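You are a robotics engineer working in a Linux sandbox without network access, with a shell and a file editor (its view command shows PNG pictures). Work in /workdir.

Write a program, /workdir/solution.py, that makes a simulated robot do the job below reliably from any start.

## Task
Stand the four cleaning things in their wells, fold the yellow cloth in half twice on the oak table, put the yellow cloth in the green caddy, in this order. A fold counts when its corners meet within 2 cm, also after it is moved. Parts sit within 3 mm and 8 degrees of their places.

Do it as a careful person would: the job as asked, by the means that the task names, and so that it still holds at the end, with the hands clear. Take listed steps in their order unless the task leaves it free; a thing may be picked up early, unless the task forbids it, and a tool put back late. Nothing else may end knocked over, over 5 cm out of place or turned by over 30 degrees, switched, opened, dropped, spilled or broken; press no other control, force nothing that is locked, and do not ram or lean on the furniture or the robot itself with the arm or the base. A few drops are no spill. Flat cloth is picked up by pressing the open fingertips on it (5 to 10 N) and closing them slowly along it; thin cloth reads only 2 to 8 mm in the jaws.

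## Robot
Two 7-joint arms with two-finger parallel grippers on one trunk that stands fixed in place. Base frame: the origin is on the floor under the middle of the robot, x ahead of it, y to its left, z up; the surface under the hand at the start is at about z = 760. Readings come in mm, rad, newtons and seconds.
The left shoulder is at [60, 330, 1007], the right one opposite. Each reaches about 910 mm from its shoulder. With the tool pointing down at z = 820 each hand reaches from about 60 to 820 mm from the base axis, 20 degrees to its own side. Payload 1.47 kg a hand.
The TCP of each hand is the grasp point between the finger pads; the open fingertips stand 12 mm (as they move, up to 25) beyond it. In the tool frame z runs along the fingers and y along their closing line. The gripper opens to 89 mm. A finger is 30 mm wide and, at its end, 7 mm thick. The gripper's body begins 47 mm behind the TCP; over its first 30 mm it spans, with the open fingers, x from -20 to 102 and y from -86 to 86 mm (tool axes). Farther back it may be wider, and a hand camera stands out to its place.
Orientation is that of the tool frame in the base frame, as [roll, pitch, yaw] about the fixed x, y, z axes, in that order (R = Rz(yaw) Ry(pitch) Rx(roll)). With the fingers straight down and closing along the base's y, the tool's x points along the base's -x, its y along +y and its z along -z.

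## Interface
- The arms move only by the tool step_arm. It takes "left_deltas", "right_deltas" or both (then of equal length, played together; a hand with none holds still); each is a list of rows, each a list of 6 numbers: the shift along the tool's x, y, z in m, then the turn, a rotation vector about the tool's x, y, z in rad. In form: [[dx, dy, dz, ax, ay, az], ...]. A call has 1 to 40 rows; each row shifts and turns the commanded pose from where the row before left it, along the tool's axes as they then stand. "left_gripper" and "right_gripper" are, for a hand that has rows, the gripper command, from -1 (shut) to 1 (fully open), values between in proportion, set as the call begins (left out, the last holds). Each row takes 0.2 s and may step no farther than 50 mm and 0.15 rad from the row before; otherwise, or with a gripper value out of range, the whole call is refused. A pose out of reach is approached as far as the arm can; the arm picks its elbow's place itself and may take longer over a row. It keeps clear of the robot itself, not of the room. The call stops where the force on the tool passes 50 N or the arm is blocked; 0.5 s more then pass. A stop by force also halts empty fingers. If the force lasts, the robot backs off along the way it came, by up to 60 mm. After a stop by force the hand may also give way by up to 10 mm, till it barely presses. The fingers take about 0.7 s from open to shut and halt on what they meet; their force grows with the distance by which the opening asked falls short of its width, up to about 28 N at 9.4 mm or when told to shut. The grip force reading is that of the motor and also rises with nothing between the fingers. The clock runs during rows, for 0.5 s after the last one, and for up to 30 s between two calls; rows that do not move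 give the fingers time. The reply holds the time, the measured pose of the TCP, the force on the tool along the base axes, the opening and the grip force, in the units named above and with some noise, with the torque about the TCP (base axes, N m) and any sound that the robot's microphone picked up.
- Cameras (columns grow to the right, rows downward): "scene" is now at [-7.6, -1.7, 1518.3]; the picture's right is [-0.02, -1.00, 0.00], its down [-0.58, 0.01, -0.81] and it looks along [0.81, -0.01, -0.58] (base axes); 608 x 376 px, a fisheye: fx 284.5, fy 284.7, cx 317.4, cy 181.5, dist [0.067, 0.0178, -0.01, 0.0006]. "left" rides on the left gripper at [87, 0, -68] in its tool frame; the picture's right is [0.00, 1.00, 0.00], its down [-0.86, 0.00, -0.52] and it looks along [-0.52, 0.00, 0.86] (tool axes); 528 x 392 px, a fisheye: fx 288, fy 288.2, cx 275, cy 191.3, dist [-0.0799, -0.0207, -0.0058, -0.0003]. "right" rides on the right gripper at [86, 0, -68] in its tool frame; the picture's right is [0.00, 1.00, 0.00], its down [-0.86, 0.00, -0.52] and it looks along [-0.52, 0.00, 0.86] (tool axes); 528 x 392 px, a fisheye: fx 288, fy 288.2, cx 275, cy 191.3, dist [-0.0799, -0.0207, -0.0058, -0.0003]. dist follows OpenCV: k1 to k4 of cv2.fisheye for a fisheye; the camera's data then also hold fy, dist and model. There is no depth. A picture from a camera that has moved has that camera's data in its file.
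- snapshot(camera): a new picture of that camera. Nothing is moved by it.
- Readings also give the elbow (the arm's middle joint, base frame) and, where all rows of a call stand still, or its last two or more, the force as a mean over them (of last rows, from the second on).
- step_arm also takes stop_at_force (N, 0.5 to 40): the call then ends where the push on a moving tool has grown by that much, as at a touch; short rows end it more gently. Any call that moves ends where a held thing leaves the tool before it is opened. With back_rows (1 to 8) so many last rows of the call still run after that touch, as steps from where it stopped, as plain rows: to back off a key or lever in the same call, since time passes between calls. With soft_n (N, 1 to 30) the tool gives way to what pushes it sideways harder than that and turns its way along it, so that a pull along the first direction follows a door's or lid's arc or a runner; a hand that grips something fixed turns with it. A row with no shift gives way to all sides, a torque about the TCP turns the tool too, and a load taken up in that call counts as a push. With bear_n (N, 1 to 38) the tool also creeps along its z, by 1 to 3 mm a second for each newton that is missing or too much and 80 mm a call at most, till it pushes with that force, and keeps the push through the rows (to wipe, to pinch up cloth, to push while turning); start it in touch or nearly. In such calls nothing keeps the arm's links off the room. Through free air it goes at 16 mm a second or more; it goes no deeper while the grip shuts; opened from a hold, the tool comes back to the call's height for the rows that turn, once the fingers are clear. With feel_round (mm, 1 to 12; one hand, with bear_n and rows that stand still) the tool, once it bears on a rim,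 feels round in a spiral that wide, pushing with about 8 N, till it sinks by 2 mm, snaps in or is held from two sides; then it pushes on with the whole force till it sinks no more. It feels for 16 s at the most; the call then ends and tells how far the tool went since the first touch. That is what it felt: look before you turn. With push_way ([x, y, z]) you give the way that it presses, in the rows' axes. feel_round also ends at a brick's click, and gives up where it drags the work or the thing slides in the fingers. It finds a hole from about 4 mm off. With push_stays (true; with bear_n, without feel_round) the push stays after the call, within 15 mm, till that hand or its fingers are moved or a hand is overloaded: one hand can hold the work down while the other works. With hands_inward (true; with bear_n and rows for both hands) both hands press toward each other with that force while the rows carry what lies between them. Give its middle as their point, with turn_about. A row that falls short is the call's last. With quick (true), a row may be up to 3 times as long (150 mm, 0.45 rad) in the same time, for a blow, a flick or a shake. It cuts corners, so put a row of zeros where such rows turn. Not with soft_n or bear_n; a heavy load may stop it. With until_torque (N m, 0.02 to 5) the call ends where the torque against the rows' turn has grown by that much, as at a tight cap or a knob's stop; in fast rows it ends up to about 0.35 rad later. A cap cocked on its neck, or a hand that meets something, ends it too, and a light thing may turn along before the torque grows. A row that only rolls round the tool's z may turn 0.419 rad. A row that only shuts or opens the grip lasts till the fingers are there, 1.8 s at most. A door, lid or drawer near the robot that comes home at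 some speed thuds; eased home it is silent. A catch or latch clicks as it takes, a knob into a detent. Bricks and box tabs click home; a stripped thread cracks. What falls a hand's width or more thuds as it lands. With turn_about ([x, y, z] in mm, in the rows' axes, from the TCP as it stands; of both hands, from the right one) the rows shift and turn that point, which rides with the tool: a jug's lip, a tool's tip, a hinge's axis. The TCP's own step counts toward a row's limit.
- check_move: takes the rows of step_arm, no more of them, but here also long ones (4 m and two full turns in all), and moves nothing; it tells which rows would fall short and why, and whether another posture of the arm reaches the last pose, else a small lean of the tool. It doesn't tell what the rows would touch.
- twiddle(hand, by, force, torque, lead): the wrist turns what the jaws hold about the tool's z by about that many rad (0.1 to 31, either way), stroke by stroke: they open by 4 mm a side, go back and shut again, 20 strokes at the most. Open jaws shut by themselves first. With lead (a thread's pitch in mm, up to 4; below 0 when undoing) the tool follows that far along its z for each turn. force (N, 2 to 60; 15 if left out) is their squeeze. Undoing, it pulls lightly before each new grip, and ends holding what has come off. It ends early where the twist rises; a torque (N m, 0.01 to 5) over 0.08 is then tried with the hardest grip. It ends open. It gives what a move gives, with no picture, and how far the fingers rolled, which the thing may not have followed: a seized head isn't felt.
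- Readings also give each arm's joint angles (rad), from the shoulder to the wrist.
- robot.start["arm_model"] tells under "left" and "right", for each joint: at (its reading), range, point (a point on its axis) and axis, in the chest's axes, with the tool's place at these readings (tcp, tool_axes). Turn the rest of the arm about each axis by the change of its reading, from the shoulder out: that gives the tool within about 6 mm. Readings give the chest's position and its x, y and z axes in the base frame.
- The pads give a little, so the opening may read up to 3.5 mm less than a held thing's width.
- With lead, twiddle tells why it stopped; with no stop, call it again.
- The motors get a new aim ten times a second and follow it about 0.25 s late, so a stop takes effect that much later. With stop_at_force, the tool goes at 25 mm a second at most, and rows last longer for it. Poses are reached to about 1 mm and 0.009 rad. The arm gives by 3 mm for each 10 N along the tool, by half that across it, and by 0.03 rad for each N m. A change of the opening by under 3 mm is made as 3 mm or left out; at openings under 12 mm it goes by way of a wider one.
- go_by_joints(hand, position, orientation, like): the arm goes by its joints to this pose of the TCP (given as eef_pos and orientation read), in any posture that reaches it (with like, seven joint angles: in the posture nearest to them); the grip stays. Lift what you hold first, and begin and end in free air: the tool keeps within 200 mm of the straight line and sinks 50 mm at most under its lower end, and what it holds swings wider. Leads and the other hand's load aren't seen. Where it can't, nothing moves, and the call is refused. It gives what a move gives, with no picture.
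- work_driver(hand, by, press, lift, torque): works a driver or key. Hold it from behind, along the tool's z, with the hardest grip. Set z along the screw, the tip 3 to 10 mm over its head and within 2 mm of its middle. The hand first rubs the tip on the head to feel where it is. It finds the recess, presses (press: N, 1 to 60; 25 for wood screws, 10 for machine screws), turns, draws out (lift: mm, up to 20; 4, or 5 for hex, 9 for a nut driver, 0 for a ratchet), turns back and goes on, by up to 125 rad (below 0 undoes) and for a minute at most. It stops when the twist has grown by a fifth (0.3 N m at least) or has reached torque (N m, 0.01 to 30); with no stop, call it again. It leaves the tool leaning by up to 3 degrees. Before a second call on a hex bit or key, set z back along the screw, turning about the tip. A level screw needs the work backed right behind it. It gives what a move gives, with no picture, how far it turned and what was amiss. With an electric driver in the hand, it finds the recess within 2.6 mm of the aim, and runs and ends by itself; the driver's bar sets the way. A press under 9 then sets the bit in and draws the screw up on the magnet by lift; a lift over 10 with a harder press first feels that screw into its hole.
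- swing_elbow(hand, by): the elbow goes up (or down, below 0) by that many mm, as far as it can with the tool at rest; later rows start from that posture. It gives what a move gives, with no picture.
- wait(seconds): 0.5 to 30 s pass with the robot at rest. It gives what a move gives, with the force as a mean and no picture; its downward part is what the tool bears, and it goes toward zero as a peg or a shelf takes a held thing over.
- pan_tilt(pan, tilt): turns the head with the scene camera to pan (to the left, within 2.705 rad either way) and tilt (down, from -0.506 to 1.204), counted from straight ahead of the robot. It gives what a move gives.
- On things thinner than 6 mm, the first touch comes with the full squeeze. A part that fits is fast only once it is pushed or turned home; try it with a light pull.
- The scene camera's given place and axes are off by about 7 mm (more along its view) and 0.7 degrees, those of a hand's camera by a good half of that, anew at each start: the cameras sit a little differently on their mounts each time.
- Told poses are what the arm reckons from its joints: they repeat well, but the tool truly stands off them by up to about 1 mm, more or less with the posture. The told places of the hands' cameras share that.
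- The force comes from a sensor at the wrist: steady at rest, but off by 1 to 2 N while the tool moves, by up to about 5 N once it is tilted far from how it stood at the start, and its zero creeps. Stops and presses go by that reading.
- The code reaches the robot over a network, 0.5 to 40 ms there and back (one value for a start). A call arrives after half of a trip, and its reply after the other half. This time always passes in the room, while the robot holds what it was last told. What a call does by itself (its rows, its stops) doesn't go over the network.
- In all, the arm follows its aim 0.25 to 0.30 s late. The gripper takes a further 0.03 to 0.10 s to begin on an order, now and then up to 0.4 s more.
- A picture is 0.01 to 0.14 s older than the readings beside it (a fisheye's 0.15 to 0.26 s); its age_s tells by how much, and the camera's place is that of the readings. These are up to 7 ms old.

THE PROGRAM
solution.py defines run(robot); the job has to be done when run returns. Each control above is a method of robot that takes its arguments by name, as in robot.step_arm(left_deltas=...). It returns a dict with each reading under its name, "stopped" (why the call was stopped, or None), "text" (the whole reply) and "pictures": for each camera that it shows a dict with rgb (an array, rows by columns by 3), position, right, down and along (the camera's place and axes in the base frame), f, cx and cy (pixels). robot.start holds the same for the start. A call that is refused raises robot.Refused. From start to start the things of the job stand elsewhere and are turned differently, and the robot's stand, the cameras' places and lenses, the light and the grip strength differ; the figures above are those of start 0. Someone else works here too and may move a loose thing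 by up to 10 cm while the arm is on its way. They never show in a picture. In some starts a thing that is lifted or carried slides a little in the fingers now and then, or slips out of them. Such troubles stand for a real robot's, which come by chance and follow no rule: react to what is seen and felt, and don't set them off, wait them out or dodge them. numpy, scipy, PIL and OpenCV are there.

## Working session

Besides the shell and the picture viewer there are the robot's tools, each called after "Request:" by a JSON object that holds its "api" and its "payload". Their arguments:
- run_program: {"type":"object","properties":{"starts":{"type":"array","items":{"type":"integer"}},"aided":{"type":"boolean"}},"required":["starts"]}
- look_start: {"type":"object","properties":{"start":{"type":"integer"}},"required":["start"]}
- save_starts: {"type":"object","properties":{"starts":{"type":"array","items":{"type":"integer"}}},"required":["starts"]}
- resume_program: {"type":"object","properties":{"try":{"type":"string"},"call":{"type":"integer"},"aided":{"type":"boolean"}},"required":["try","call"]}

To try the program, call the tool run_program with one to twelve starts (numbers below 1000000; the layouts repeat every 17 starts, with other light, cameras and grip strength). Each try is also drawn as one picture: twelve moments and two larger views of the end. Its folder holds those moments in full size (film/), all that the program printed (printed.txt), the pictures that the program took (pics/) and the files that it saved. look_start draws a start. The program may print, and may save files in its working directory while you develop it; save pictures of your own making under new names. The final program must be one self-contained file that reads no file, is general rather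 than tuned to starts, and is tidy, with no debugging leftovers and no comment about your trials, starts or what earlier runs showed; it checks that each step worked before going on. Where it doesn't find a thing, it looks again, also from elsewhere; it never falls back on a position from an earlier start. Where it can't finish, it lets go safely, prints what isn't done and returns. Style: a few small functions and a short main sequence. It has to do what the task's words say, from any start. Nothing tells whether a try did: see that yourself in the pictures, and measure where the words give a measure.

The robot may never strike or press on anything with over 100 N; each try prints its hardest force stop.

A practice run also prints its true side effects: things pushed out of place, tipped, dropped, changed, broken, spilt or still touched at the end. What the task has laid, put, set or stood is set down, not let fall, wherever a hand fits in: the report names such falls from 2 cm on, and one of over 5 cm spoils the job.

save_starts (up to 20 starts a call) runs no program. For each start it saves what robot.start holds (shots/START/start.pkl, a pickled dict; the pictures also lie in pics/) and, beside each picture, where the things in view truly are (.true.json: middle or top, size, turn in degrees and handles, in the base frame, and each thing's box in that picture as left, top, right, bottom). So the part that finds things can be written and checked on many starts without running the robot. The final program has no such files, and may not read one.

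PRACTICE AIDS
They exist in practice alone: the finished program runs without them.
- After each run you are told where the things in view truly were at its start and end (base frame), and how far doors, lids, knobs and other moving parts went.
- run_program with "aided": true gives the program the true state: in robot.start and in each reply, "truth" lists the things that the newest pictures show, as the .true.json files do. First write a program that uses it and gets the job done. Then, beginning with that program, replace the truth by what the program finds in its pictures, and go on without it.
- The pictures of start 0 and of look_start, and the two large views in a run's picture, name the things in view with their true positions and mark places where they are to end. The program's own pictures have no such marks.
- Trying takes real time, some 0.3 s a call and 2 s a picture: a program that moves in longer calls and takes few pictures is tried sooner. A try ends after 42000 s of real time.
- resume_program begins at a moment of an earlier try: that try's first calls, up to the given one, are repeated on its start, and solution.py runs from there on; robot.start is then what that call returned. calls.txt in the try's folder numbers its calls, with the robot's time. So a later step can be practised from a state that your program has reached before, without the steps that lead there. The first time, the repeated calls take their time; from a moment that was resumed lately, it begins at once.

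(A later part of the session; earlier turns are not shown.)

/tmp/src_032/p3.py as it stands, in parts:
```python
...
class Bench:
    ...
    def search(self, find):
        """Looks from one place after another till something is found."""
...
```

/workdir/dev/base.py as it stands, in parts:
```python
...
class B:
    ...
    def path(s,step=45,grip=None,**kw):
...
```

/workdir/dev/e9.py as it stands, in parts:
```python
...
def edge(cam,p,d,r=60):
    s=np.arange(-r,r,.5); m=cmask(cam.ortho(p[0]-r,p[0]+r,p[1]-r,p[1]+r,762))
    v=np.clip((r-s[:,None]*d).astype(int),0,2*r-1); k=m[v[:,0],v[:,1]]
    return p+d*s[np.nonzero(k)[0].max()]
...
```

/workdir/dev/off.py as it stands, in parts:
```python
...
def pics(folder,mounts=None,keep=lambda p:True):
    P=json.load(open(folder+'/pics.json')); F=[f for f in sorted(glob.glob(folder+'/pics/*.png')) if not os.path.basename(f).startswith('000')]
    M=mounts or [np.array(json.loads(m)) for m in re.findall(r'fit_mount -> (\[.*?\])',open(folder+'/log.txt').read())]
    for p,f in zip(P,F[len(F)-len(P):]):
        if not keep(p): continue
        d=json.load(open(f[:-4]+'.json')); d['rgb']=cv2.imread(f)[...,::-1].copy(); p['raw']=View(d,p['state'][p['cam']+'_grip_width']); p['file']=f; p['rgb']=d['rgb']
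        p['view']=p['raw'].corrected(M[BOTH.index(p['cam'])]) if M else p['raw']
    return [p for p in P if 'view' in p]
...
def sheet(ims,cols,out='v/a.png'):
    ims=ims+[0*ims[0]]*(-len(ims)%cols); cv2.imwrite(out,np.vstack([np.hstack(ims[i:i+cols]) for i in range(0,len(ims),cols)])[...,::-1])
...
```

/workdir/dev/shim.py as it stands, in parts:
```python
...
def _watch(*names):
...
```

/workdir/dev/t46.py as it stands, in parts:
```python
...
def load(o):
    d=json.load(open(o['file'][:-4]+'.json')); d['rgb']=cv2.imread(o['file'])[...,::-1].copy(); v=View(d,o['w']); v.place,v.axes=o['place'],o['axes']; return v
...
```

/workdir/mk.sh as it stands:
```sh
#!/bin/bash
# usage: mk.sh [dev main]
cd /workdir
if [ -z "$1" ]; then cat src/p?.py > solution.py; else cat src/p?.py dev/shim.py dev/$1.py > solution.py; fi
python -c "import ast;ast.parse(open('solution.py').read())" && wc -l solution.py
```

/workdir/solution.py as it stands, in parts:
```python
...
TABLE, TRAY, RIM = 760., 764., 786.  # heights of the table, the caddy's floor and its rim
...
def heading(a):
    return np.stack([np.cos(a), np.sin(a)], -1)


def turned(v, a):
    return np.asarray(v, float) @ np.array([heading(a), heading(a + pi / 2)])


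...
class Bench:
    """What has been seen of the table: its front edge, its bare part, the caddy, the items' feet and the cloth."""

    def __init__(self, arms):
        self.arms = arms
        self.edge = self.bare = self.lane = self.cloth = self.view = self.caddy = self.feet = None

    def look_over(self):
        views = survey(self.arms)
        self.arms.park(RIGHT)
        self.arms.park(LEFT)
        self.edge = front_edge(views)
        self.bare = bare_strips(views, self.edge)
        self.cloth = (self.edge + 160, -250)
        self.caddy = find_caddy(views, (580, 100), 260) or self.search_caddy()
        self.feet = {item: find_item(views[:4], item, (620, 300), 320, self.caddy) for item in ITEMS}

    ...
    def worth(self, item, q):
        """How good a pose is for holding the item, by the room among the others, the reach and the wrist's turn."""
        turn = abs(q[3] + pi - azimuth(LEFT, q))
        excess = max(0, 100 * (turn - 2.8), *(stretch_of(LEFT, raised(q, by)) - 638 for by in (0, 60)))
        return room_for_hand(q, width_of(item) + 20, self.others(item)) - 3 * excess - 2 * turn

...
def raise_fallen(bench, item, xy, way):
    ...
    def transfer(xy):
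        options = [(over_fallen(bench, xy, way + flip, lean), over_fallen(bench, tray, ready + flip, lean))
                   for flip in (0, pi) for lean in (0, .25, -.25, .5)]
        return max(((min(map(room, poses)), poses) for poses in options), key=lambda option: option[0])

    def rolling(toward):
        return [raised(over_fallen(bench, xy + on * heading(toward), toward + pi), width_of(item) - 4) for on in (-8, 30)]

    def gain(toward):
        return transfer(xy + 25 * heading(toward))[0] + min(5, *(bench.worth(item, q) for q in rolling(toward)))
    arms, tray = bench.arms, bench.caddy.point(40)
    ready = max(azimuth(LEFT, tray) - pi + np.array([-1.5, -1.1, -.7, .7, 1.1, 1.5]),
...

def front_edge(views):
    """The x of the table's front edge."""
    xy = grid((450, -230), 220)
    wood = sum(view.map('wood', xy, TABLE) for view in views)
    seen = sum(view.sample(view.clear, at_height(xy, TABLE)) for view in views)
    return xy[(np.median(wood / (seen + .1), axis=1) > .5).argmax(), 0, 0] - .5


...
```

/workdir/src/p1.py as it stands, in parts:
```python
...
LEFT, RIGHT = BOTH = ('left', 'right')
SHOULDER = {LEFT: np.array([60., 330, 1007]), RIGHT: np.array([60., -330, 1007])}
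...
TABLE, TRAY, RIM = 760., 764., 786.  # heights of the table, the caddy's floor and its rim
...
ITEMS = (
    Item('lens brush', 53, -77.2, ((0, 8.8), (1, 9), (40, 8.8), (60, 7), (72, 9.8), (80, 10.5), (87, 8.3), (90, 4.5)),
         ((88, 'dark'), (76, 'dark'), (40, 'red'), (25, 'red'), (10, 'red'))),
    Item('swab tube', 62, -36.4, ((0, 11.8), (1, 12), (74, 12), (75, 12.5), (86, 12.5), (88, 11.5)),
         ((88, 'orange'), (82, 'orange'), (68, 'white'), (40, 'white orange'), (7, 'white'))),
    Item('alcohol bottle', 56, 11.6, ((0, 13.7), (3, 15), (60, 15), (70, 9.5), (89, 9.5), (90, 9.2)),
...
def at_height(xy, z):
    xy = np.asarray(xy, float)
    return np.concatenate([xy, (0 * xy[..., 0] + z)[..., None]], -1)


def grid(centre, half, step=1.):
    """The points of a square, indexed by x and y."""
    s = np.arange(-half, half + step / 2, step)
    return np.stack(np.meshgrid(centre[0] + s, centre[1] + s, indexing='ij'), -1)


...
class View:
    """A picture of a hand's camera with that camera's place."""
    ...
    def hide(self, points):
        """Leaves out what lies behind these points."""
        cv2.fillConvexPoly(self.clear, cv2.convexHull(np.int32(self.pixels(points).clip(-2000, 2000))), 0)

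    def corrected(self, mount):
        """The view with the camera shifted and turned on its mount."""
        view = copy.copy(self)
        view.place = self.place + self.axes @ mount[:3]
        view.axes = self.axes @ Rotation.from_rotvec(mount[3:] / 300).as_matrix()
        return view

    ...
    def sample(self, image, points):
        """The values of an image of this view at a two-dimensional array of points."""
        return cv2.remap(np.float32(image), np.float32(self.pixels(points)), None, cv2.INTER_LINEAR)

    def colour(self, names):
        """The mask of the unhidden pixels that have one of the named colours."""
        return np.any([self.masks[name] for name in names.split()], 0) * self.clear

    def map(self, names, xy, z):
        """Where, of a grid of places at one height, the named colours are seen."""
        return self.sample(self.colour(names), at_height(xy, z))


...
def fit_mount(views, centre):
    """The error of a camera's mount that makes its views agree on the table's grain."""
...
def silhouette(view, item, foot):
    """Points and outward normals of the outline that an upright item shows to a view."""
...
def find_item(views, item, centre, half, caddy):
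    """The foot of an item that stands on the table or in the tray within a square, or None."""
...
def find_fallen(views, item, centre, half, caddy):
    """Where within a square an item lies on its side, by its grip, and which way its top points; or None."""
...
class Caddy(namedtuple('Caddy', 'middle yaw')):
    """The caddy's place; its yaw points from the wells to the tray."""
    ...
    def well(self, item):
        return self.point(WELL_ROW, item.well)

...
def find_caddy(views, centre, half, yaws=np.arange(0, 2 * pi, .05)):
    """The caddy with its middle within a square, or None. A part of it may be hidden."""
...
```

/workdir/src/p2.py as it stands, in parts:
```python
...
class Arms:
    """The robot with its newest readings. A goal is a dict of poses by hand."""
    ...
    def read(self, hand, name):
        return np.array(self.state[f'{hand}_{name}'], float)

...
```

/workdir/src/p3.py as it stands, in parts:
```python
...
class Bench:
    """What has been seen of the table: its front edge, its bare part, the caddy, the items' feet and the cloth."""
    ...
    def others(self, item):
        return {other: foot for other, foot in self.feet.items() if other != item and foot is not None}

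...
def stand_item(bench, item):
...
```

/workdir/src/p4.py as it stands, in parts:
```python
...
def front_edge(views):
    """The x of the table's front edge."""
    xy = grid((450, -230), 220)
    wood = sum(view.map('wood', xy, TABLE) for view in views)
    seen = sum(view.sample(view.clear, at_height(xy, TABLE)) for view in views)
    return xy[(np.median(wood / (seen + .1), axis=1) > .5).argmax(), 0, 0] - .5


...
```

```bash
cd /workdir; python3 - <<'E'
import json
p=json.load(open('runs/078_start170/pics.json'))
for x in p[8:16]:
    print(x['call'],x['where'][-4:],x['state']['left_eef_pos'],x['truth'].get('lens brush'))
E
head -40 runs/078_start170/log.txt | cut -c1-200; cat dev/base.py; sed -n 1,60p dev/t40.py
```

```text
28 ['_body', 'stand_items', 'stand_item', 'pick_item'] [616.2, 420.1, 921.1] {'name': 'lens brush', 'centre': [615.0, 419.0, 805.0], 'size': [21.0, 21.0, 90.0], 'yaw': -114.0, 'tilt': 0, 'foot_top_z': [760.0, 850.0]}
33 ['_body', 'stand_items', 'stand_item', 'pick_item'] [615.1, 420.4, 812.4] {'name': 'lens brush', 'centre': [616.0, 420.0, 805.0], 'size': [21.0, 21.0, 90.0], 'yaw': -114.0, 'tilt': 0, 'foot_top_z': [760.0, 850.0]}
37 ['stand_items', 'stand_item', 'insert_item', 'look_past_item'] [553.3, 285.3, 974.5] {'name': 'lens brush', 'centre': [554.0, 285.0, 967.0], 'size': [21.0, 21.0, 90.0], 'yaw': -37.0, 'tilt': 0, 'foot_top_z': [922.0, 1012.0]}
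40 ['stand_items', 'stand_item', 'insert_item', 'look_past_item'] [473.7, 335.8, 852.8] {'name': 'lens brush', 'centre': [475.0, 336.0, 846.0], 'size': [21.0, 21.0, 90.0], 'yaw': -36.0, 'tilt': 0, 'foot_top_z': [801.0, 891.0]}
45 ['stand_items', 'stand_item', 'insert_item', 'look_past_item'] [553.0, 285.0, 972.0] {'name': 'lens brush', 'centre': [554.0, 285.0, 965.0], 'size': [21.0, 21.0, 90.0], 'yaw': -36.0, 'tilt': 1, 'foot_top_z': [920.0, 1010.0]}
48 ['stand_items', 'stand_item', 'insert_item', 'look_past_item'] [474.4, 336.6, 854.2] {'name': 'lens brush', 'centre': [475.0, 337.0, 847.0], 'size': [21.0, 21.0, 90.0], 'yaw': -36.0, 'tilt': 1, 'foot_top_z': [802.0, 892.0]}
53 ['stand_items', 'stand_item', 'insert_item', 'look_past_item'] [553.6, 285.4, 973.9] {'name': 'lens brush', 'centre': [555.0, 285.0, 967.0], 'size': [21.0, 21.0, 90.0], 'yaw': -37.0, 'tilt': 0, 'foot_top_z': [922.0, 1012.0]}
56 ['stand_items', 'stand_item', 'insert_item', 'look_past_item'] [473.6, 335.6, 854.3] {'name': 'lens brush', 'centre': [475.0, 335.0, 847.0], 'size': [21.0, 21.0, 90.0], 'yaw': -36.0, 'tilt': 1, 'foot_top_z': [802.0, 892.0]}
fit_mount -> [-1.28, 1.28, -4.84, 0.11, 1.17, -1.41] c 21 t 23.5
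fit_mount -> [0.93, -2.84, -8.84, -1.82, -0.8, -0.19] c 21 t 23.5
   shut 17.6 28.2
pick_item lens brush -> [0, '.'] T [615.0, 420.0, 965.0] 0 c 34 t 51.8
   ! call 41 ['stop_at_force'] stopped in row 9 (left hand): touch l[473.0, 335.8, 837.0] F[0.1, 0.2, 0.0] w17.6 
   ! call 49 ['stop_at_force'] stopped in row 10 (left hand): the force on the tool changed by as much as was asked; the commanded pose now l l[475.3, 335.8, 838.3] F[-0.2, 0.5, 0.3] w17.6 
   ! call 57 ['stop_at_force'] stopped in row 9 (left hand): touch l[474.8, 336.2, 837.9] F[-0.5, 0.5, 0.5] w17.6 
   ! call 65 ['stop_at_force'] stopped in row 9 (left hand): touch l[474.9, 336.6, 838.1] F[-0.2, -0.1, -0.2] w17.6 
   ! call 73 ['stop_at_force'] stopped in row 9 (left hand): touch l[476.4, 335.1, 838.0] F[0.2, 0.2, 0.0] w17.6 
   ! call 77 ['stop_at_force'] stopped in row 14 (left hand): the force on the tool changed by as much as was asked; the commanded pose now l l[556.8, 204.6, 816.3] F[-0.7, 0.4, 1.9] w17.6 
insert_item lens brush -> False T [557.0, 204.0, 809.0] 0 c 79 t 126.2
in_well lens brush -> False T [557.0, 204.0, 809.0] 0 c 82 t 128.8
   shut 17.6 27.9
pick_item lens brush -> [0, '.'] T [559.0, 203.0, 965.0] 0 c 100 t 157.5
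   ! call 107 ['stop_at_force'] stopped in row 17 (left hand): the force on the tool changed by as much as was asked; the commanded pose now l l[473.5, 335.8, 817.1] F[0.0, 0.2, 0.1] w17.6 
insert_item lens brush -> True T [475.0, 336.0, 809.0] 0 c 109 t 171.2
in_well lens brush -> True T [475.0, 336.0, 809.0] 0 c 112 t 173.6
   shut 23.6 27.6
pick_item swab tube -> [0.15, '.'] T [761.0, 455.0, 963.0] 0 c 121 t 187.9
   ! call 128 ['stop_at_force'] stopped in row 17 (left hand): the force on the tool changed by as much as was asked; the commanded pose now l l[514.8, 338.4, 825.5] F[-0.3, -0.2, 1.7] w23.6 
insert_item swab tube -> True T [516.0, 338.0, 808.0] 0 c 130 t 204.0
in_well swab tube -> True T [516.0, 338.0, 808.0] 0 c 133 t 206.3
   shut 29.6 27.5
pick_item alcohol bottle -> [0, '.'] T [600.0, 478.0, 963.0] 0 c 142 t 219.7
   ! call 149 ['stop_at_force'] stopped in row 17 (left hand): the force on the tool changed by as much as was asked; the commanded pose now l l[563.5, 340.9, 820.5] F[0.3, -0.1, 0.1] w29.6 
insert_item alcohol bottle -> True T [563.0, 341.0, 809.0] 0 c 151 t 233.6
in_well alcohol bottle -> True T [563.0, 341.0, 809.0] 0 c 154 t 236.2
   shut 34.4 27.4
pick_item screen spray -> [0, '.'] T [718.0, 231.0, 979.0] 0 c 163 t 249.0
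   ! call 170 ['stop_at_force'] stopped in row 18 (left hand): the force on the tool changed by as much as was asked; the commanded pose now l l[620.6, 342.8, 841.2] F[0.4, 0.1, 0.4] w34.4 
insert_item screen spray -> True T [618.0, 342.0, 822.0] 0 c 172 t 264.0
in_well screen spray -> True T [618.0, 342.0, 822.0] 0 c 175 t 266.6
stand_items -> None c 177 t 271.6
cloth_lane -> -206.0 c 177 t 271.6
slide -> None T [[531, -56, 761], [466, -102, 761], [468, -252, 761], [630, -96, 762]] gaps [107, 150, 80, 225] max 225 0.29 c 185 t 282.6
fetch_heap -> . T [[531, -56, 761], [466, -102, 761], [468, -252, 761], [630, -96, 762]] gaps [107, 150, 80, 225] max 225 0.29 c 191 t 287.8
is_pleated -> False c 191 t 287.8
is_pleated -> True c 191 t 287.8
slide -> None T [[531, -56, 761], [466, -102, 761], [445, -249, 761], [630, -96, 762]] gaps [107, 148, 80, 240] max 240 0.31 c 195 t 293.6
is_pleated -> False c 198 t 296.4
import numpy as np, cv2, pickle, time
from scipy.spatial.transform import Rotation as Rot
DOWN=np.diag([-1.,1,-1])
def Rz(a): return Rot.from_euler('z',a).as_matrix()
def Ry(a): return Rot.from_euler('y',a).as_matrix()
def Rx(a): return Rot.from_euler('x',a).as_matrix()
def down(yaw=0,tilt=0): return Rz(yaw)@Ry(tilt)@DOWN
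class B:
    def __init__(s,robot):
        s.r=robot; s.s=robot.start; s.log=[]; s.t0=time.time(); s.truth=robot.start.get('truth')
    def pose(s,h): return np.array(s.s[h+'_eef_pos'],float),Rot.from_euler('xyz',s.s[h+'_orientation']).as_matrix()
    def take(s,rep):
        if 'left_eef_pos' in rep: s.s=rep
        if rep.get('truth'): s.truth=rep['truth']
        return rep
    def rows(s,poses):
        out=[]
        for (p0,R0),(p1,R1) in zip(poses,poses[1:]):
            out.append([*(R0.T@(p1-p0)/1000),*Rot.from_matrix(R0.T@R1).as_rotvec()])
        return [[float(x) for x in r] for r in out]
    def path(s,step=45,grip=None,**kw):
        ways={h:[s.pose(h)]+[(np.array(p,float),R) for p,R in kw.pop(h)] for h in('left','right') if h in kw}
        full={h:[w[0]] for h,w in ways.items()}
        for k in range(len(next(iter(ways.values())))-1):
            n=1
            for w in ways.values():
                n=max(n,int(np.ceil(np.linalg.norm(w[k+1][0]-w[k][0])/step)),int(np.ceil(Rot.from_matrix(w[k][1].T@w[k+1][1]).magnitude()/0.14)))
            for h,w in ways.items():
                rv=Rot.from_matrix(w[k][1].T@w[k+1][1]).as_rotvec()
                for i in range(1,n+1):
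                    full[h].append((w[k][0]+(w[k+1][0]-w[k][0])*i/n,w[k][1]@Rot.from_rotvec(rv*i/n).as_matrix()))
        rows={h:s.rows(f) for h,f in full.items()}
        N=len(next(iter(rows.values())))
        for i in range(0,N,40):
            a={h+'_deltas':r[i:i+40] for h,r in rows.items()}
            if grip is not None: a.update({h+'_gripper':float(grip) for h in rows})
            rep=s.take(s.r.step_arm(**a,**kw))
            if rep['stopped']: print('stopped',rep['stopped'][:90]); break
        return rep
    def go(s,h,p,R=None,**kw): return s.path(**{h:[(p,s.pose(h)[1] if R is None else R)]},**kw)
    def still(s,hs,n=3,grip=None,**kw):
        a={h+'_deltas':[[0]*6]*n for h in hs}
        if grip is not None: a.update({h+'_gripper':float(grip) for h in hs})
        return s.take(s.r.step_arm(**a,**kw))
    def snap(s,c):
        rep=s.take(s.r.snapshot(camera=c)); s.log.append((c,rep)); return rep['pictures'][c]
    def save(s): pickle.dump(s.log,open('log.pkl','wb'))
    def thing(s,name):
        t=s.truth['things'] if isinstance(s.truth,dict) else s.truth
        return [x for x in t if x['name']==name][0]
    def show(s,tag='',*hs):
        print(tag,'t',s.s['t'],'wall',round(time.time()-s.t0),*[(h,s.s[h+'_eef_pos'],s.s[h+'_contact_force'],s.s[h+'_grip_width'],s.s[h+'_gripper_force']) for h in hs or('left','right')])
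    def oc(s,tag=''):
        c=s.thing('yellow cloth'); print('   cloth',tag,c['own_corners'],c['lies_open'],c['top_z']); return np.array(c['own_corners'])
    def pinch(s,h,c,R,w=31,f=7,pic=False):
        c=np.array([c[0],c[1],0.])
        s.go(h,c+[0,0,860],R,grip=w/44.4-1); s.go(h,c+[0,0,797],R)
        s.go(h,c+[0,0,770],R,stop_at_force=3,step=3); s.show('touch',h)
        s.still([h],5,bear_n=f); s.show('bear',h)
        if pic: s.snap(h)
        s.still([h],6,bear_n=f,grip=-1); s.show('shut',h)
        if pic: s.snap(h)

CENT=np.array([[586.0, -190.0], [640.0, -189.0], [547.0, -363.0], [502.0, -245.0], [473.0, -270.0], [547.0, -99.0], [468.0, -270.0], [598.0, -306.0], [684.0, -161.0], [632.0, -227.0], [577.0, -186.0], [594.0, -161.0], [608.0, -329.0], [590.0, -317.0], [550.0, -303.0], [579.0, -235.0], [564.0, -162.0]])
def which(b): return int(np.argmin(np.linalg.norm(CENT-b.thing('yellow cloth')['centre'][:2],axis=1)))
def cmask(im):
    f=cv2.GaussianBlur(im,(0,0),1).astype(float)+2
    return (f[...,1]/f[...,0]>.64)&(f[...,1]/f[...,0]<1.1)&(f[...,2]/f[...,1]<.68)&(f[...,0]>30)
def bisect(cam,p,r=25):
    m=cmask(cam.ortho(p[0]-40,p[0]+40,p[1]-40,p[1]+40,761))
    I,J=np.nonzero(m); v=np.stack([40-I,40-J],1); v=v[np.linalg.norm(v,axis=1)<r].mean(0)
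    return v/np.linalg.norm(v)
def wrap(a,lo): return (a-lo)%(2*np.pi)+lo
exec(open('/workdir/dev/off.py').read())
for d in sorted(glob.glob('runs/055_start*')):
    if sys.argv[1:] and d.split('start')[1] not in sys.argv[1:]: continue
    P=pics(d,keep=lambda p:'look_past_item' in p['where']); L=open(d+'/log.txt').read()
    H={m[0]:float(m[1]) for m in re.findall(r'pick_item (.*?) -> \[\S+, (\S+)\]',L)}
    print(d)
    for p in P:
        it=nearest_item(p); q=np.array(p['state']['left_eef_pos']); t=p['truth'][it.name]; c=p['truth']['green caddy']
        tf=np.array(t['centre'],float)-[0,0,it.profile[-1][0]/2]; cad=Caddy(np.array(c['centre'][:2],float),np.radians(c['yaw']))
        v=p['view']; foot=q-[0,0,H[it.name]]; seen=fit_item([v],it,foot,25,4); v.hide(silhouette(v,it,seen)[0]); f=fit_caddy([v],cad,2 if q[2]<900 else 6)
        yaw=angle(q-v.place); r=lambda x:'%5.1f%5.1f'%tuple(turned(x[:2],-yaw))
        print(f"  c{p['call']:<4}{it.name[:8]:9}{'lo' if q[2]<900 else 'hi'} H{H[it.name]:5.1f} trueH{q[2]-tf[2]:5.1f} tilt{t['tilt']:2} true-off{r(tf-q)} est-off{r(seen-q)} well err{r(f.well(it)-cad.well(it))} aim err{r(f.well(it)-cad.well(it)-(seen-tf)[:2])}")
```

```bash
cd /workdir; cat dev/off.py; cat > dev/t70.py <<'E'
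import glob,re,json,numpy as np,collections
rows=collections.defaultdict(list)
for d in sorted(sum((glob.glob(f'runs/{r}_start*') for r in ('057','060','066','078')),[])):
    try: P=json.load(open(d+'/pics.json')); L=open(d+'/log.txt').read().splitlines()
    except Exception: continue
    seq=[]
    for l in L:
        m=re.search(r"! call (\d+) \['stop_at_force'\].*l\[([-\d.]+), ([-\d.]+), ([-\d.]+)\]",l)
        if l.startswith('pick_item'): seq=[]
        elif m: seq.append((int(m[1]),*map(float,m.groups()[1:])))
        elif l.startswith('insert_item'):
            name=l[12:l.index(' ->')]; ok='-> True' in l
            n=[p for p in P if 'look_past_item' in p['where'] and seq and seq[0][0]-6<=p['call']<=seq[-1][0]]
            if not n: continue
            rows[name].append((d[5:],ok,len(n)//2,seq,n[-1]['state']['left_orientation'][2]))
for name,R in rows.items():
    print(name,len(R),sorted(collections.Counter((r[2] if r[1] else -1) for r in R).items()))
    for d,ok,n,seq,yaw in R:
        if ok and n>1:
            a=yaw-np.pi-np.pi*0; c,s=np.cos(a),np.sin(a)
            print('  ',d,'yaw %.1f'%a,[tuple(np.round([(q[1]-seq[-1][1])*c+(q[2]-seq[-1][2])*s,-(q[1]-seq[-1][1])*s+(q[2]-seq[-1][2])*c],1).tolist()) for q in seq[:-1]])
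E
python3 dev/t70.py
```

```text
import sys,glob,json,re,os; sys.path.insert(0,'/workdir')
exec(''.join(open(f).read() for f in sorted(glob.glob('/workdir/src/p?.py'))))
R=lambda x:None if x is None else np.round(x,1).tolist()
def pics(folder,mounts=None,keep=lambda p:True):
    P=json.load(open(folder+'/pics.json')); F=[f for f in sorted(glob.glob(folder+'/pics/*.png')) if not os.path.basename(f).startswith('000')]
    M=mounts or [np.array(json.loads(m)) for m in re.findall(r'fit_mount -> (\[.*?\])',open(folder+'/log.txt').read())]
    for p,f in zip(P,F[len(F)-len(P):]):
        if not keep(p): continue
        d=json.load(open(f[:-4]+'.json')); d['rgb']=cv2.imread(f)[...,::-1].copy(); p['raw']=View(d,p['state'][p['cam']+'_grip_width']); p['file']=f; p['rgb']=d['rgb']
        p['view']=p['raw'].corrected(M[BOTH.index(p['cam'])]) if M else p['raw']
    return [p for p in P if 'view' in p]
def crop(p,centre,r=110,z=2,pts=(),gain=1.6,text=''):
    im=cv2.resize(np.uint8(np.clip(p['rgb']*gain,0,255)),None,fx=z,fy=z,interpolation=cv2.INTER_CUBIC)
    for Q in pts:
        for q in p['view'].pixels(Q): cv2.circle(im,tuple((q*z+(z-1)/2+.5).astype(int)),0,(0,255,255),-1)
    u=np.clip(p['view'].pixels(np.array(centre,float)),0,[527,391]); u=(u*z).astype(int); im=cv2.copyMakeBorder(im,r*z,r*z,r*z,r*z,0)[u[1]:u[1]+2*r*z,u[0]:u[0]+2*r*z].copy()
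    cv2.putText(im,text,(3,14),0,.5,(255,255,0)); return im
def sheet(ims,cols,out='v/a.png'):
    ims=ims+[0*ims[0]]*(-len(ims)%cols); cv2.imwrite(out,np.vstack([np.hstack(ims[i:i+cols]) for i in range(0,len(ims),cols)])[...,::-1])
def nearest_item(p):
    q=np.array(p['state']['left_eef_pos']); return min(ITEMS,key=lambda i:norm(np.array(p['truth'][i.name]['centre'])[:2]-q[:2]))
def later(d): return [p for p in pics(d) if 'survey' not in p['where']]
lens brush 42 [(-1, 1), (1, 30), (2, 7), (3, 4)]
   057_start112 yaw -3.3 [(-0.3, -0.5), (-0.7, -0.9)]
   057_start115 yaw -3.7 [(0.2, 0.8)]
   057_start116 yaw -3.5 [(-0.1, 0.4), (0.1, -0.1)]
   060_start140 yaw -3.8 [(0.9, -0.2), (0.3, -0.1)]
   060_start141 yaw -3.4 [(-0.4, 0.1)]
   060_start145 yaw -4.2 [(-0.3, -1.2)]
   066_start141 yaw -3.4 [(0.5, -0.1)]
   066_start156 yaw -3.6 [(1.0, -0.5)]
   066_start159 yaw -3.5 [(0.1, 0.4)]
   066_start163 yaw -3.4 [(-1.0, -1.3), (-1.3, -0.4)]
   078_start165 yaw -3.7 [(0.1, -0.2)]
swab tube 44 [(1, 37), (2, 5), (3, 1), (4, 1)]
   057_start111 yaw -3.4 [(0.2, 0.1)]
   057_start114 yaw -3.1 [(0.6, -0.6)]
   057_start116 yaw -4.6 [(-0.5, 0.3), (-1.4, -0.3)]
   060_start141 yaw -4.5 [(0.5, 1.2), (-0.4, 1.1), (1.3, 1.5)]
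   060_start149 yaw -3.2 [(0.3, -0.8)]
   066_start151 yaw -3.1 [(0.3, -0.0)]
   078_start154 yaw -3.5 [(0.0, -0.6)]
alcohol bottle 43 [(1, 40), (2, 3)]
   057_start111 yaw -3.4 [(0.2, 0.3)]
   057_start116 yaw -4.7 [(-0.4, 0.9)]
   057_start132 yaw -3.1 [(-1.0, 0.3)]
screen spray 42 [(1, 37), (2, 4), (3, 1)]
   057_start121 yaw -3.5 [(0.3, 1.4)]
   060_start138 yaw -3.5 [(-0.3, -0.9), (-1.0, -0.4)]
   066_start158 yaw -4.6 [(-0.5, -0.0)]
   078_start172 yaw -3.5 [(-0.6, -0.8)]
   078_start174 yaw -3.2 [(-2.9, -0.1)]
```

```bash
cd /workdir; cat dev/m7.py; grep -l find_fallen dev/*.py; sed -n 95,135p runs/085_start189/calls.txt | tr '\n' ';'
```

```text
# items only; every item is let fall once on its way, to exercise the recovery
STEPS=STEPS[:2]; _rng=np.random.default_rng(); _dropped=set(); _ins=insert_item
def insert_item(bench,item,lean,height):
    if item in _dropped: return _ins(bench,item,lean,height)
    _dropped.add(item); a=bench.arms; q=a.pose(LEFT); u=_rng.uniform()
    yaw=bench.best_grip(item,bench.caddy.well(item),TRAY+item.grip,lean)[3]
    g=above(slanted(bench.caddy.point(-40),0,yaw,lean),CRUISE+30+height); w=above(slanted(bench.caddy.well(item),0,yaw,lean),RIM+14+height)
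    if u<.45: s=_rng.uniform(0,.9); a.move({LEFT:q+s*(g-q)}); a.attempt({LEFT:q+(s+.1)*(g-q)},opening=width_of(item)+6); kind='way%.1f'%s
    elif u<.75: a.move({LEFT:g}); a.attempt({LEFT:g+[*_rng.normal(0,5,2),0,0,0,0]},opening=width_of(item)+6); kind='tray'
    else: s=_rng.uniform(0,1); t=raised(w,(1-s)*104); a.move({LEFT:g},{LEFT:above(w,CRUISE+height)},{LEFT:t}); a.attempt({LEFT:t+[*_rng.normal(0,3,2),0,0,0,0]},opening=width_of(item)+8); a.lift([LEFT],60); kind='well%.1f'%s
    a.stay([LEFT],4,opening=0); a.lift([LEFT],20); log('DROP',item,kind,a.pose(LEFT)[:3])
_si=stand_item
def stand_item(bench,item):
    _si(bench,item)
_watch('look_for','carry_over','locate','raise_fallen')
_tr7=_truth
def _truth(n,a):
    it=[x for x in a if isinstance(x,Item)]
    return _tr7(n,a)+([_T[it[0].name]['yaw']] if it else [])
dev/t32.py
dev/t35.py
95 134.2 s wait;96 134.3 s snapshot;97 136.3 s step_arm;98 137.3 s wait;99 137.3 s snapshot;100 141.3 s step_arm;101 142.3 s wait;102 142.3 s snapshot;103 145.7 s step_arm;104 146.8 s wait;105 146.8 s snapshot;106 150.0 s step_arm;107 151.0 s wait;108 151.1 s snapshot;109 157.6 s step_arm;110 158.6 s wait;111 158.6 s snapshot;112 162.0 s step_arm;113 163.0 s wait;114 163.1 s snapshot;115 166.4 s step_arm;116 167.5 s wait;117 167.5 s snapshot;118 171.8 s step_arm;119 172.9 s wait;120 172.9 s snapshot;121 179.4 s step_arm;122 184.6 s step_arm;123 187.7 s step_arm;124 190.2 s step_arm;125 192.2 s step_arm;126 195.3 s step_arm;127 196.4 s wait;128 196.4 s snapshot;129 199.8 s step_arm;130 200.8 s wait;131 200.9 s snapshot;132 204.4 s step_arm;133 205.4 s wait;134 205.5 s snapshot;135 209.8 s step_arm;
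```

```bash
cd /workdir; cat > dev/t71.py <<'E'
exec(open('/workdir/dev/off.py').read())
def load(f,opening=0):
    d=json.load(open(f[:-4]+'.json')); d['rgb']=cv2.imread(f)[...,::-1].copy(); return View(d,opening)
def setup(d):
    F=[f for f in sorted(glob.glob(d+'/pics/*.png')) if not os.path.basename(f).startswith('000')]
    V=[load(f) for f in F[:8]]; M=[fit_mount(V[k::2],(640,SHOULDER[h][1]*.9)) for k,h in enumerate(BOTH)]
    S=[v.corrected(M[k]) for k in (0,1) for v in V[k::2]]
    b=Bench(None); b.edge=front_edge(S); b.caddy=find_caddy(S,(580,100),260); b.feet={i:find_item(S[:4],i,(620,300),320,b.caddy) for i in ITEMS}
    return b,M,S
if __name__=='__main__' and len(sys.argv)>1 and sys.argv[1]=='189':
    d='runs/085_start189'; b,M,S=setup(d); print(b.edge,b.caddy,{i.name:R(f) for i,f in b.feet.items()})
    for i in ITEMS[:2]: b.feet[i]=at_height(b.caddy.well(i),TRAY)
    it=ITEMS[2]; ims=[]
    for tri in ((133,136,140),(153,157,160),(173,176,180),(189,193,196),(206,209,212)):
        V=[load(f'{d}/pics/{n:03}_left.png').corrected(M[0]) for n in tri]
        for v,(o,f) in itertools.product(V,b.others(it).items()): v.hide(silhouette(v,o,f)[0])
        r=find_fallen(V,it,np.array([470,130.]),180,b.caddy); print(tri,r,R(find_item(V,it,(470,130),180,b.caddy)))
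        pts=at_height(grid((470,130),90,1),779)[::-1,::-1]
        for v in V:
            ims.append(np.uint8(np.clip(v.sample(v.rgb,pts)*1.8,0,255)))
        for v in V:
            th=1 - (v.colour('green yellow') | v.masks['wood'] & ~v.masks['orange'])
            ims.append(np.uint8(255*np.dstack([v.sample(th*v.clear,pts),v.sample(v.colour('white'),pts),v.sample(v.colour('teal brown'),pts)])))
    sheet(ims,6)
E
python3 dev/t71.py 189
```

```text
433.5 Caddy(middle=array([590.40833281,  17.83878535]), yaw=np.float64(4.456666666666667)) {'lens brush': [788.2, 269.0, 760.0], 'swab tube': [725.3, 285.8, 760.0], 'alcohol bottle': [538.2, 224.9, 760.0], 'screen spray': [543.5, 332.2, 760.0]}
(133, 136, 140) (array([476., 134.]), np.float64(4.64)) [475.0, 132.9, 760.0]
(153, 157, 160) (array([458., 128.]), np.float64(4.64)) [467.2, 162.8, 760.0]
(173, 176, 180) None [447.2, 171.2, 760.0]
(189, 193, 196) None [437.6, 105.9, 760.0]
(206, 209, 212) None [436.9, 131.8, 760.0]
```

View /workdir/v/a.png

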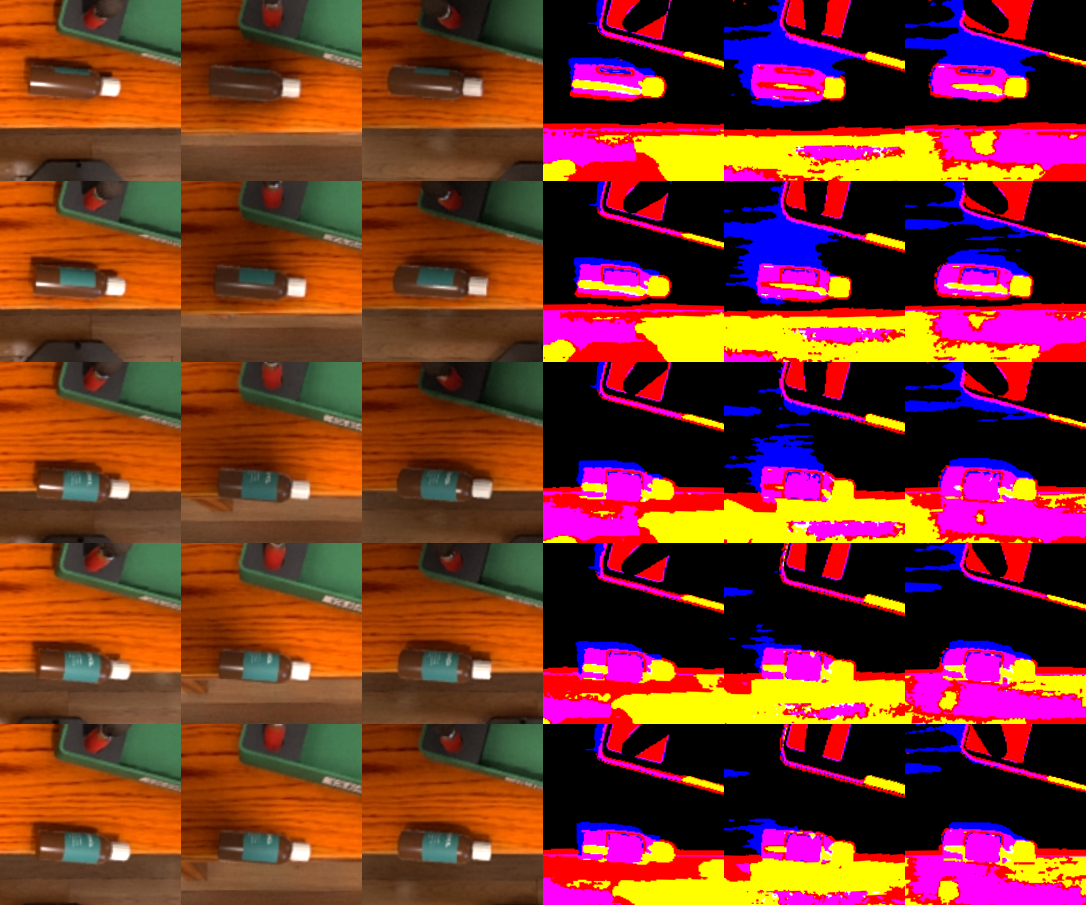

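```bash
cd /workdir; cat dev/t35.py; echo; cat dev/t32.py; ls -d runs/05[234]_*; du -sh runs; df -h . | tail -1
```

```text
exec(open('/workdir/dev/off.py').read())
src=open('/workdir/src/p1.py').read(); src=src[src.index('def find_fallen'):src.index('class Caddy')]
exec(src[:src.index('    k, i, j = peak')].replace('find_fallen','scores')+'    return grid(centre,half,2),np.max(scores,0),ways[np.argmax(scores,0)]\n')
ims=[]
for s,lo,hi,name in ((0,112,160,'swab tube'),(2,237,255,'swab tube'),(4,273,300,'swab tube'),(11,196,260,'alcohol bottle'),(14,46,73,'lens brush')):
    P=pics(f'runs/053_start{s}',keep=lambda p:'look_for' in p['where'] and lo<=p['call']<=hi); item=[i for i in ITEMS if i.name==name][0]; best=None
    for k in range(0,len(P),3):
        Q=P[k:k+3]; T=Q[-1]['truth']; V=[p['view'] for p in Q]; c=(V[0].place[:2]+V[2].place[:2])/2; t=T[name]
        if norm(t['centre'][:2]-c)>170: continue
        for v in V:
            for o in ITEMS:
                if o!=item and T[o.name]['tilt']<10: v.hide(silhouette(v,o,np.array([*T[o.name]['centre'][:2],T[o.name]['foot_top_z'][0]]))[0])
        cd=Caddy(np.array(T['green caddy']['centre'][:2]),np.radians(T['green caddy']['yaw']))
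        xy,sc,w=scores(V,item,c,180,cd); near=norm(xy-t['centre'][:2],axis=2)<35
        print(s,Q[-1]['call'],R(c),t['centre'],'true %.2f false %.2f'%((sc*near).max(),(sc*~near).max()),R(xy[peak(sc*~near)]))
        if best is None or norm(t['centre'][:2]-c)<best[0]: best=(norm(t['centre'][:2]-c),Q)
    if best: ims+=[crop(p,t['centre'],70,2) for p in best[1]]
sheet(ims,6)

exec(open('/workdir/dev/off.py').read())
src=open('/workdir/src/p1.py').read(); src=src[src.index('def find_fallen'):src.index('class Caddy')]
exec(src[:src.index('    k, i, j = peak')].replace('find_fallen','scores')+'    return grid(centre,half,2),np.max(scores,0),ways[np.argmax(scores,0)]\n')
TR={i.name:[] for i in ITEMS}; FA={i.name:[] for i in ITEMS}
for d in sorted(glob.glob('runs/052_*')):
    P=pics(d,keep=lambda p:p['where'][-2:]==['locate','look_down']); last=None
    for a,b in [(a,b) for a,b in zip(P,P[1:]) if norm(b['view'].place[:2]-a['view'].place[:2]-70)<12]:
        c=(a['view'].place[:2]+b['view'].place[:2])/2; key=(tuple((c/30).round()),str([b['truth'][i.name]['tilt'] for i in ITEMS]))
        if key==last: continue
        last=key; T=b['truth']
        for item in ITEMS:
            V=[copy.copy(x['view']) for x in (a,b)]
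            for v in V:
                v.clear=v.clear.copy()
                for o in ITEMS:
                    t=T[o.name]
                    if o!=item and t['tilt']<10: v.hide(silhouette(v,o,np.array([*t['centre'][:2],t['foot_top_z'][0]]))[0])
            t=T[item.name]; xy,s,w=scores(V,item,c,180); dist=norm(xy-t['centre'][:2],axis=2); near=dist<(35 if t['tilt']>45 else 0)
            f=s*(dist>70)*np.all([norm(xy-T[o.name]['centre'][:2],axis=2)>60 for o in ITEMS if T[o.name]['tilt']>45]+[dist>0],0)
            if near.any() and norm(t['centre'][:2]-c)<130: TR[item.name].append(round(float((s*near).max()),2))
            FA[item.name].append((round(float(f.max()),2),d[-2:],b['call'],R(xy[peak(f)].round())))
for n in TR: print(n,sorted(TR[n]),'\n   false',sorted(FA[n])[::-1][:5])
runs/052_start0
runs/052_start1
runs/052_start12
runs/052_start13
runs/052_start5
runs/052_start9
runs/053_start0
runs/053_start11
runs/053_start12
runs/053_start14
runs/053_start2
runs/053_start4
runs/053_start7
runs/053_start9
runs/054_start11
runs/054_start13
runs/054_start15
runs/054_start16
runs/054_start2
runs/054_start4
runs/054_start6
runs/054_start9
2.7G	runs
/dev/vda        252G  4.4G   77G   6% /
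```

```bash
cd /workdir; cp -r src old/src_084; grep -n "front_edge\|self.edge = " src/*.py; cat dev/r11.py | head -20; python3 - <<'E'
import re
def sub(f,a,b):
    s=open(f).read(); assert s.count(a)==1,(f,a,s.count(a)); open(f,'w').write(s.replace(a,b))
import glob
def where(a): return [f for f in sorted(glob.glob('src/p?.py')) if a in open(f).read()][0]
a='''def front_edge(views):
    """The x of the table's front edge."""
    xy = grid((450, -230), 220)
    wood = sum(view.map('wood', xy, TABLE) for view in views)
    seen = sum(view.sample(view.clear, at_height(xy, TABLE)) for view in views)
    return xy[(np.median(wood / (seen + .1), axis=1) > .5).argmax(), 0, 0] - .5
'''
b='''def table_edge(views, centre, half, inward):
    """A point of the table's edge that crosses a square, given the direction from it onto the table."""
    xy = centre + turned(grid((0, 0), half), inward)
    wood = sum(view.map('wood', xy, TABLE) for view in views)
    seen = sum(view.sample(view.clear, at_height(xy, TABLE)) for view in views)
    return xy[(np.median(wood / (seen + .1), axis=1) > .5).argmax(), 0] - .5 * heading(inward)
'''
sub(where(a),a,b)
a="        self.edge = front_edge(views)\n"
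sub(where(a),a,"        self.edge = table_edge(views, (450, -230), 220, 0)[0]\n        self.side = table_edge(views, (self.edge + 160, 500), 150, -pi / 2)[1]\n")
a="self.edge = self.bare = "
sub(where(a),a,"self.edge = self.side = self.bare = ")
a="its front edge, its bare part, the caddy, the items' feet and the cloth."
sub(where(a),a,"its front edge, left side and bare part, the caddy, the items and the cloth.")
a='''        return transfer(xy + 25 * heading(toward))[0] + min(5, *(bench.worth(item, q) for q in rolling(toward)))
'''
b='''        there = xy + 25 * heading(toward)
        brink = min(45, there[0] - bench.edge, bench.side - there[1])
        return transfer(there)[0] + 2 * brink + min(5, *(bench.worth(item, q) for q in rolling(toward)))
'''
sub(where(a),a,b)
E
sed -i 's/b.edge=front_edge(S);/b.edge=table_edge(S,(450,-230),220,0)[0]; b.side=table_edge(S,(b.edge+160,500),150,-pi\/2)[1];/' dev/t71.py
cat > dev/t72.py <<'E'
exec(open('/workdir/dev/t71.py').read())
for d in sorted(glob.glob('runs/08[45]_start*'))[4:21]:
    b,M,S=setup(d); print(d,b.edge,R(b.side),R(M[0]) if '189' in d else '',R(M[1]) if '189' in d else '',max(round(f[1]) for f in b.feet.values() if f is not None))
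E
python3 dev/t72.py
```

```text
src/p3.py:14:        self.edge = self.bare = self.lane = self.cloth = self.view = self.caddy = self.feet = None
src/p3.py:20:        self.edge = front_edge(views)
src/p4.py:101:def front_edge(views):
def _body(robot):
    bench=_bench(robot); arms=bench.arms; tray=bench.caddy.point(29); yaw=wrap(bench.caddy.yaw, azimuth(LEFT, tray) - pi - .4, pi)
    def say(s):
        T=np.array(_T['yellow cloth']['own_corners']); log(s,(turned(T[:,:2]-tray,-yaw)*[1,-1]).round().astype(int).tolist(),(T[:,2]-764).tolist(),'max',round(float(norm(T[:,None]-T,axis=2).max())),'tip',tips_of(arms.pose(LEFT))[2]-764,arms.read(LEFT,'contact_force'))
    outline=outline_in(arms.look(LEFT),tray,130,TRAY+6); corner=outermost(outline,yaw-pi/4); say('before')
    at=lambda a,b,h:{LEFT:tips_at(LEFT,corner+turned((-a,b),yaw),TRAY-TABLE+h,yaw,limit=640)}
    arms.move(at(*_P[0][:2],140),stride=30); arms.move(*(at(*p) for p in _P),stride=10); say('stroked')
    arms.stay([LEFT],_N,bear_n=_F); say('pressed')
    arms.lift([LEFT],140,stride=25); say('lifted'); bench.look_at_caddy(); say('FINAL')
runs/084_start179 434.5 477.5   410
runs/084_start180 436.5 475.5   433
runs/084_start181 434.5 474.5   444
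runs/084_start182 432.5 425.5   352
runs/084_start183 385.5 377.5   278
runs/084_start184 383.5 650.5   238
runs/084_start185 436.5 428.5   341
runs/084_start186 434.5 476.5   418
runs/085_start187 434.5 525.5   477
runs/085_start188 435.5 524.5   477
runs/085_start189 433.5 377.5 [0.1, 1.8, 1.9, 3.7, 1.6, -2.8] [4.1, -0.7, -6.9, -1.3, -0.3, 2.0] 332
runs/085_start190 386.5 477.5   385
runs/085_start191 333.5 476.5   387
runs/085_start192 384.5 525.5   472
runs/085_start193 384.5 427.5   386
runs/085_start194 432.5 426.5   318
runs/085_start195 483.5 524.5   499
```

```bash
cd /workdir; sed -i 's/(self.edge + 160, 500), 150/(self.edge + 160, 450), 220/' src/p3.py; sed -i 's/(b.edge+160,500),150/(b.edge+160,450),220/' dev/t71.py; python3 dev/t72.py | cut -c1-50
cat > dev/r13.py <<'E'
def _body(robot):
    b=Bench(Arms(robot)); b.arms.mounts[LEFT]=np.array([0.1,1.8,1.9,3.7,1.6,-2.8]); b.edge,b.side=433.5,377.5
    b.caddy=Caddy(np.array([590.4,17.8]),4.4567); b.feet={i:at_height(b.caddy.well(i),TRAY) for i in ITEMS[:2]}; b.feet[ITEMS[2]]=None; b.feet[ITEMS[3]]=np.array([543.5,332.2,760])
    stand_item(b,ITEMS[2])
_watch('look_for','carry_over','locate','raise_fallen')
E
./mk.sh r13; sed -n 86,97p runs/085_start189/calls.txt | tr '\n' ';'
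```

```text
runs/084_start179 434.5 476.5   410
runs/084_start180 436.5 475.5   433
runs/084_start181 434.5 474.5   444
runs/084_start182 432.5 425.5   352
runs/084_start183 385.5 377.5   278
runs/084_start184 383.5 328.5   238
runs/084_start185 436.5 428.5   341
runs/084_start186 434.5 476.5   418
runs/085_start187 434.5 525.5   477
runs/085_start188 435.5 524.5   477
runs/085_start189 433.5 377.5 [0.1, 1.8, 1.9, 3.7,
runs/085_start190 386.5 477.5   385
runs/085_start191 333.5 476.5   387
runs/085_start192 384.5 525.5   472
runs/085_start193 384.5 426.5   386
runs/085_start194 432.5 426.5   318
runs/085_start195 483.5 524.5   499
1409 solution.py
86 122.5 s snapshot;87 123.5 s step_arm;88 126.8 s step_arm;89 127.8 s step_arm;90 128.8 s wait;91 128.9 s snapshot;92 130.7 s step_arm;93 132.0 s step_arm;94 133.2 s step_arm;95 134.2 s wait;96 134.3 s snapshot;97 136.3 s step_arm;
```

Request:
{"api": "resume_program", "payload": {"try": "085_start189", "call": 96, "aided": true}}

```text
start 189: the program crashed; ended at 186 s after 34 calls; force stops 0; side effects: none; picture: runs/086_start189/film.png
truly, at the start (base frame, mm): green caddy middle [591.0, 18.0, 773.0], turned -105.0 degrees; screen spray middle [544.0, 333.0, 818.0], turned 149.0 degrees; alcohol bottle middle [539.0, 224.0, 805.0], turned -149.0 degrees; swab tube middle [726.0, 286.0, 804.0], turned 84.0 degrees; lens brush middle [788.0, 270.0, 805.0], turned -53.0 degrees; yellow cloth middle [547.0, -363.0, 775.0], its own corners [[544.0, -278.0, 767.0], [511.0, -359.0, 761.0], [529.0, -490.0, 761.0], [638.0, -295.0, 761.0]], 29% lying open; green caddy top [584.0, -10.0, 764.0], turned -105.0 degrees
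truly, at the end (base frame, mm): green caddy middle [591.0, 18.0, 773.0], turned -105.0 degrees; screen spray middle [544.0, 333.0, 818.0], turned 149.0 degrees; alcohol bottle middle [477.0, 147.0, 774.0], turned -5.0 degrees; swab tube middle [580.0, 118.0, 808.0], turned 74.0 degrees; lens brush middle [540.0, 130.0, 809.0], turned -103.0 degrees; yellow cloth middle [547.0, -363.0, 775.0], its own corners [[544.0, -278.0, 767.0], [511.0, -359.0, 761.0], [529.0, -490.0, 761.0], [638.0, -295.0, 761.0]], 29% lying open; green caddy top [584.0, -10.0, 764.0], turned -105.0 degrees; cover screw middle [615.0, -788.0, 799.0], turned -94.0 degrees; cover screw middle [655.0, -791.0, 799.0], turned -94.0 degrees; parts dish middle [765.0, -640.0, 770.0], turned -90.0 degrees; brick cover middle [630.0, -865.0, 797.0], turned -94.0 degrees; fan tester switch middle [755.0, -92.0, 788.0], turned to -9.0 degrees (shut -9.0, open 9.0); cross screwdriver middle [505.0, -880.0, 775.0], turned -88.0 degrees; mains connector middle [765.0, 24.0, 767.0], turned 0.0 degrees; grey power brick middle [630.0, -865.0, 777.0], turned -94.0 degrees; fan tester middle [790.0, -100.0, 776.0], turned -90.0 degrees
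truly, parts that move: fan tester switch turns from -9 (shut) to 9 (open) degrees: -9 at the start, -9 to -9 on the way, -9 at the end; load switch turns from -9 (shut) to 9 (open) degrees: -9 at the start, -9 to -9 on the way, -9 at the end; current dial turns from 0 (shut) to 240 (open) degrees: -0 at the start, -0 to -0 on the way, -0 at the end
Traceback (most recent call last):
  File "solution.py", line 1385, in g
    try: r = f(*a, **k)
             ~^^^^^^^^^
  File "solution.py", line 676, in locate
    found, way = look_for(bench, item, place)
                 ~~~~~~~~^^^^^^^^^^^^^^^^^^^^
  File "solution.py", line 1388, in g
    log(name, *[x for x in a if isinstance(x, (Item, str))], '->', r, *_truth(name, a), 'c', _S['calls'], 't', _S['s']['t']); return r
                                                                                                               ~~^^^^^
KeyError: 's'

During handling of the above exception, another exception occurred:

Traceback (most recent call last):
  File "solution.py", line 1333, in run
    step(bench)
    ~~~~^^^^^^^
  File "solution.py", line 772, in stand_items
    stand_item(bench, item)
    ~~~~~~~~~~^^^^^^^^^^^^^
  File "solution.py", line 761, in stand_item
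    seated = insert_item(bench, item, *pick_item(bench, item))
                                       ~~~~~~~~~^^^^^^^^^^^^^
  File "solution.py", line 698, in pick_item
    bench.feet[item] = locate(bench, item)
                       ~~~~~~^^^^^^^^^^^^^
  File "solution.py", line 1387, in g
    log('XX', name, repr(e)[:160], 'line', [t.lineno for t in traceback.extract_tb(e.__traceback__) if t.name != 'g'], *_hands(), *_truth(name, a), 'c', _S['calls']); raise
                                                                                                                        ~~~~~~^^
  File "solution.py", line 1370, in _hands
    s = _S['s']; return [f"{h[0]}{np.round(s[h+'_eef_pos'],1).tolist()} F{s[h+'_contact_force']} w{s[h+'_grip_width']}" for h in hs]
        ~~^^^^^
KeyError: 's'
```

```bash
cd /workdir; echo 'def run(robot): _main(robot,_body)' >> dev/r13.py; ./mk.sh r13
```

```text
1410 solution.py
```

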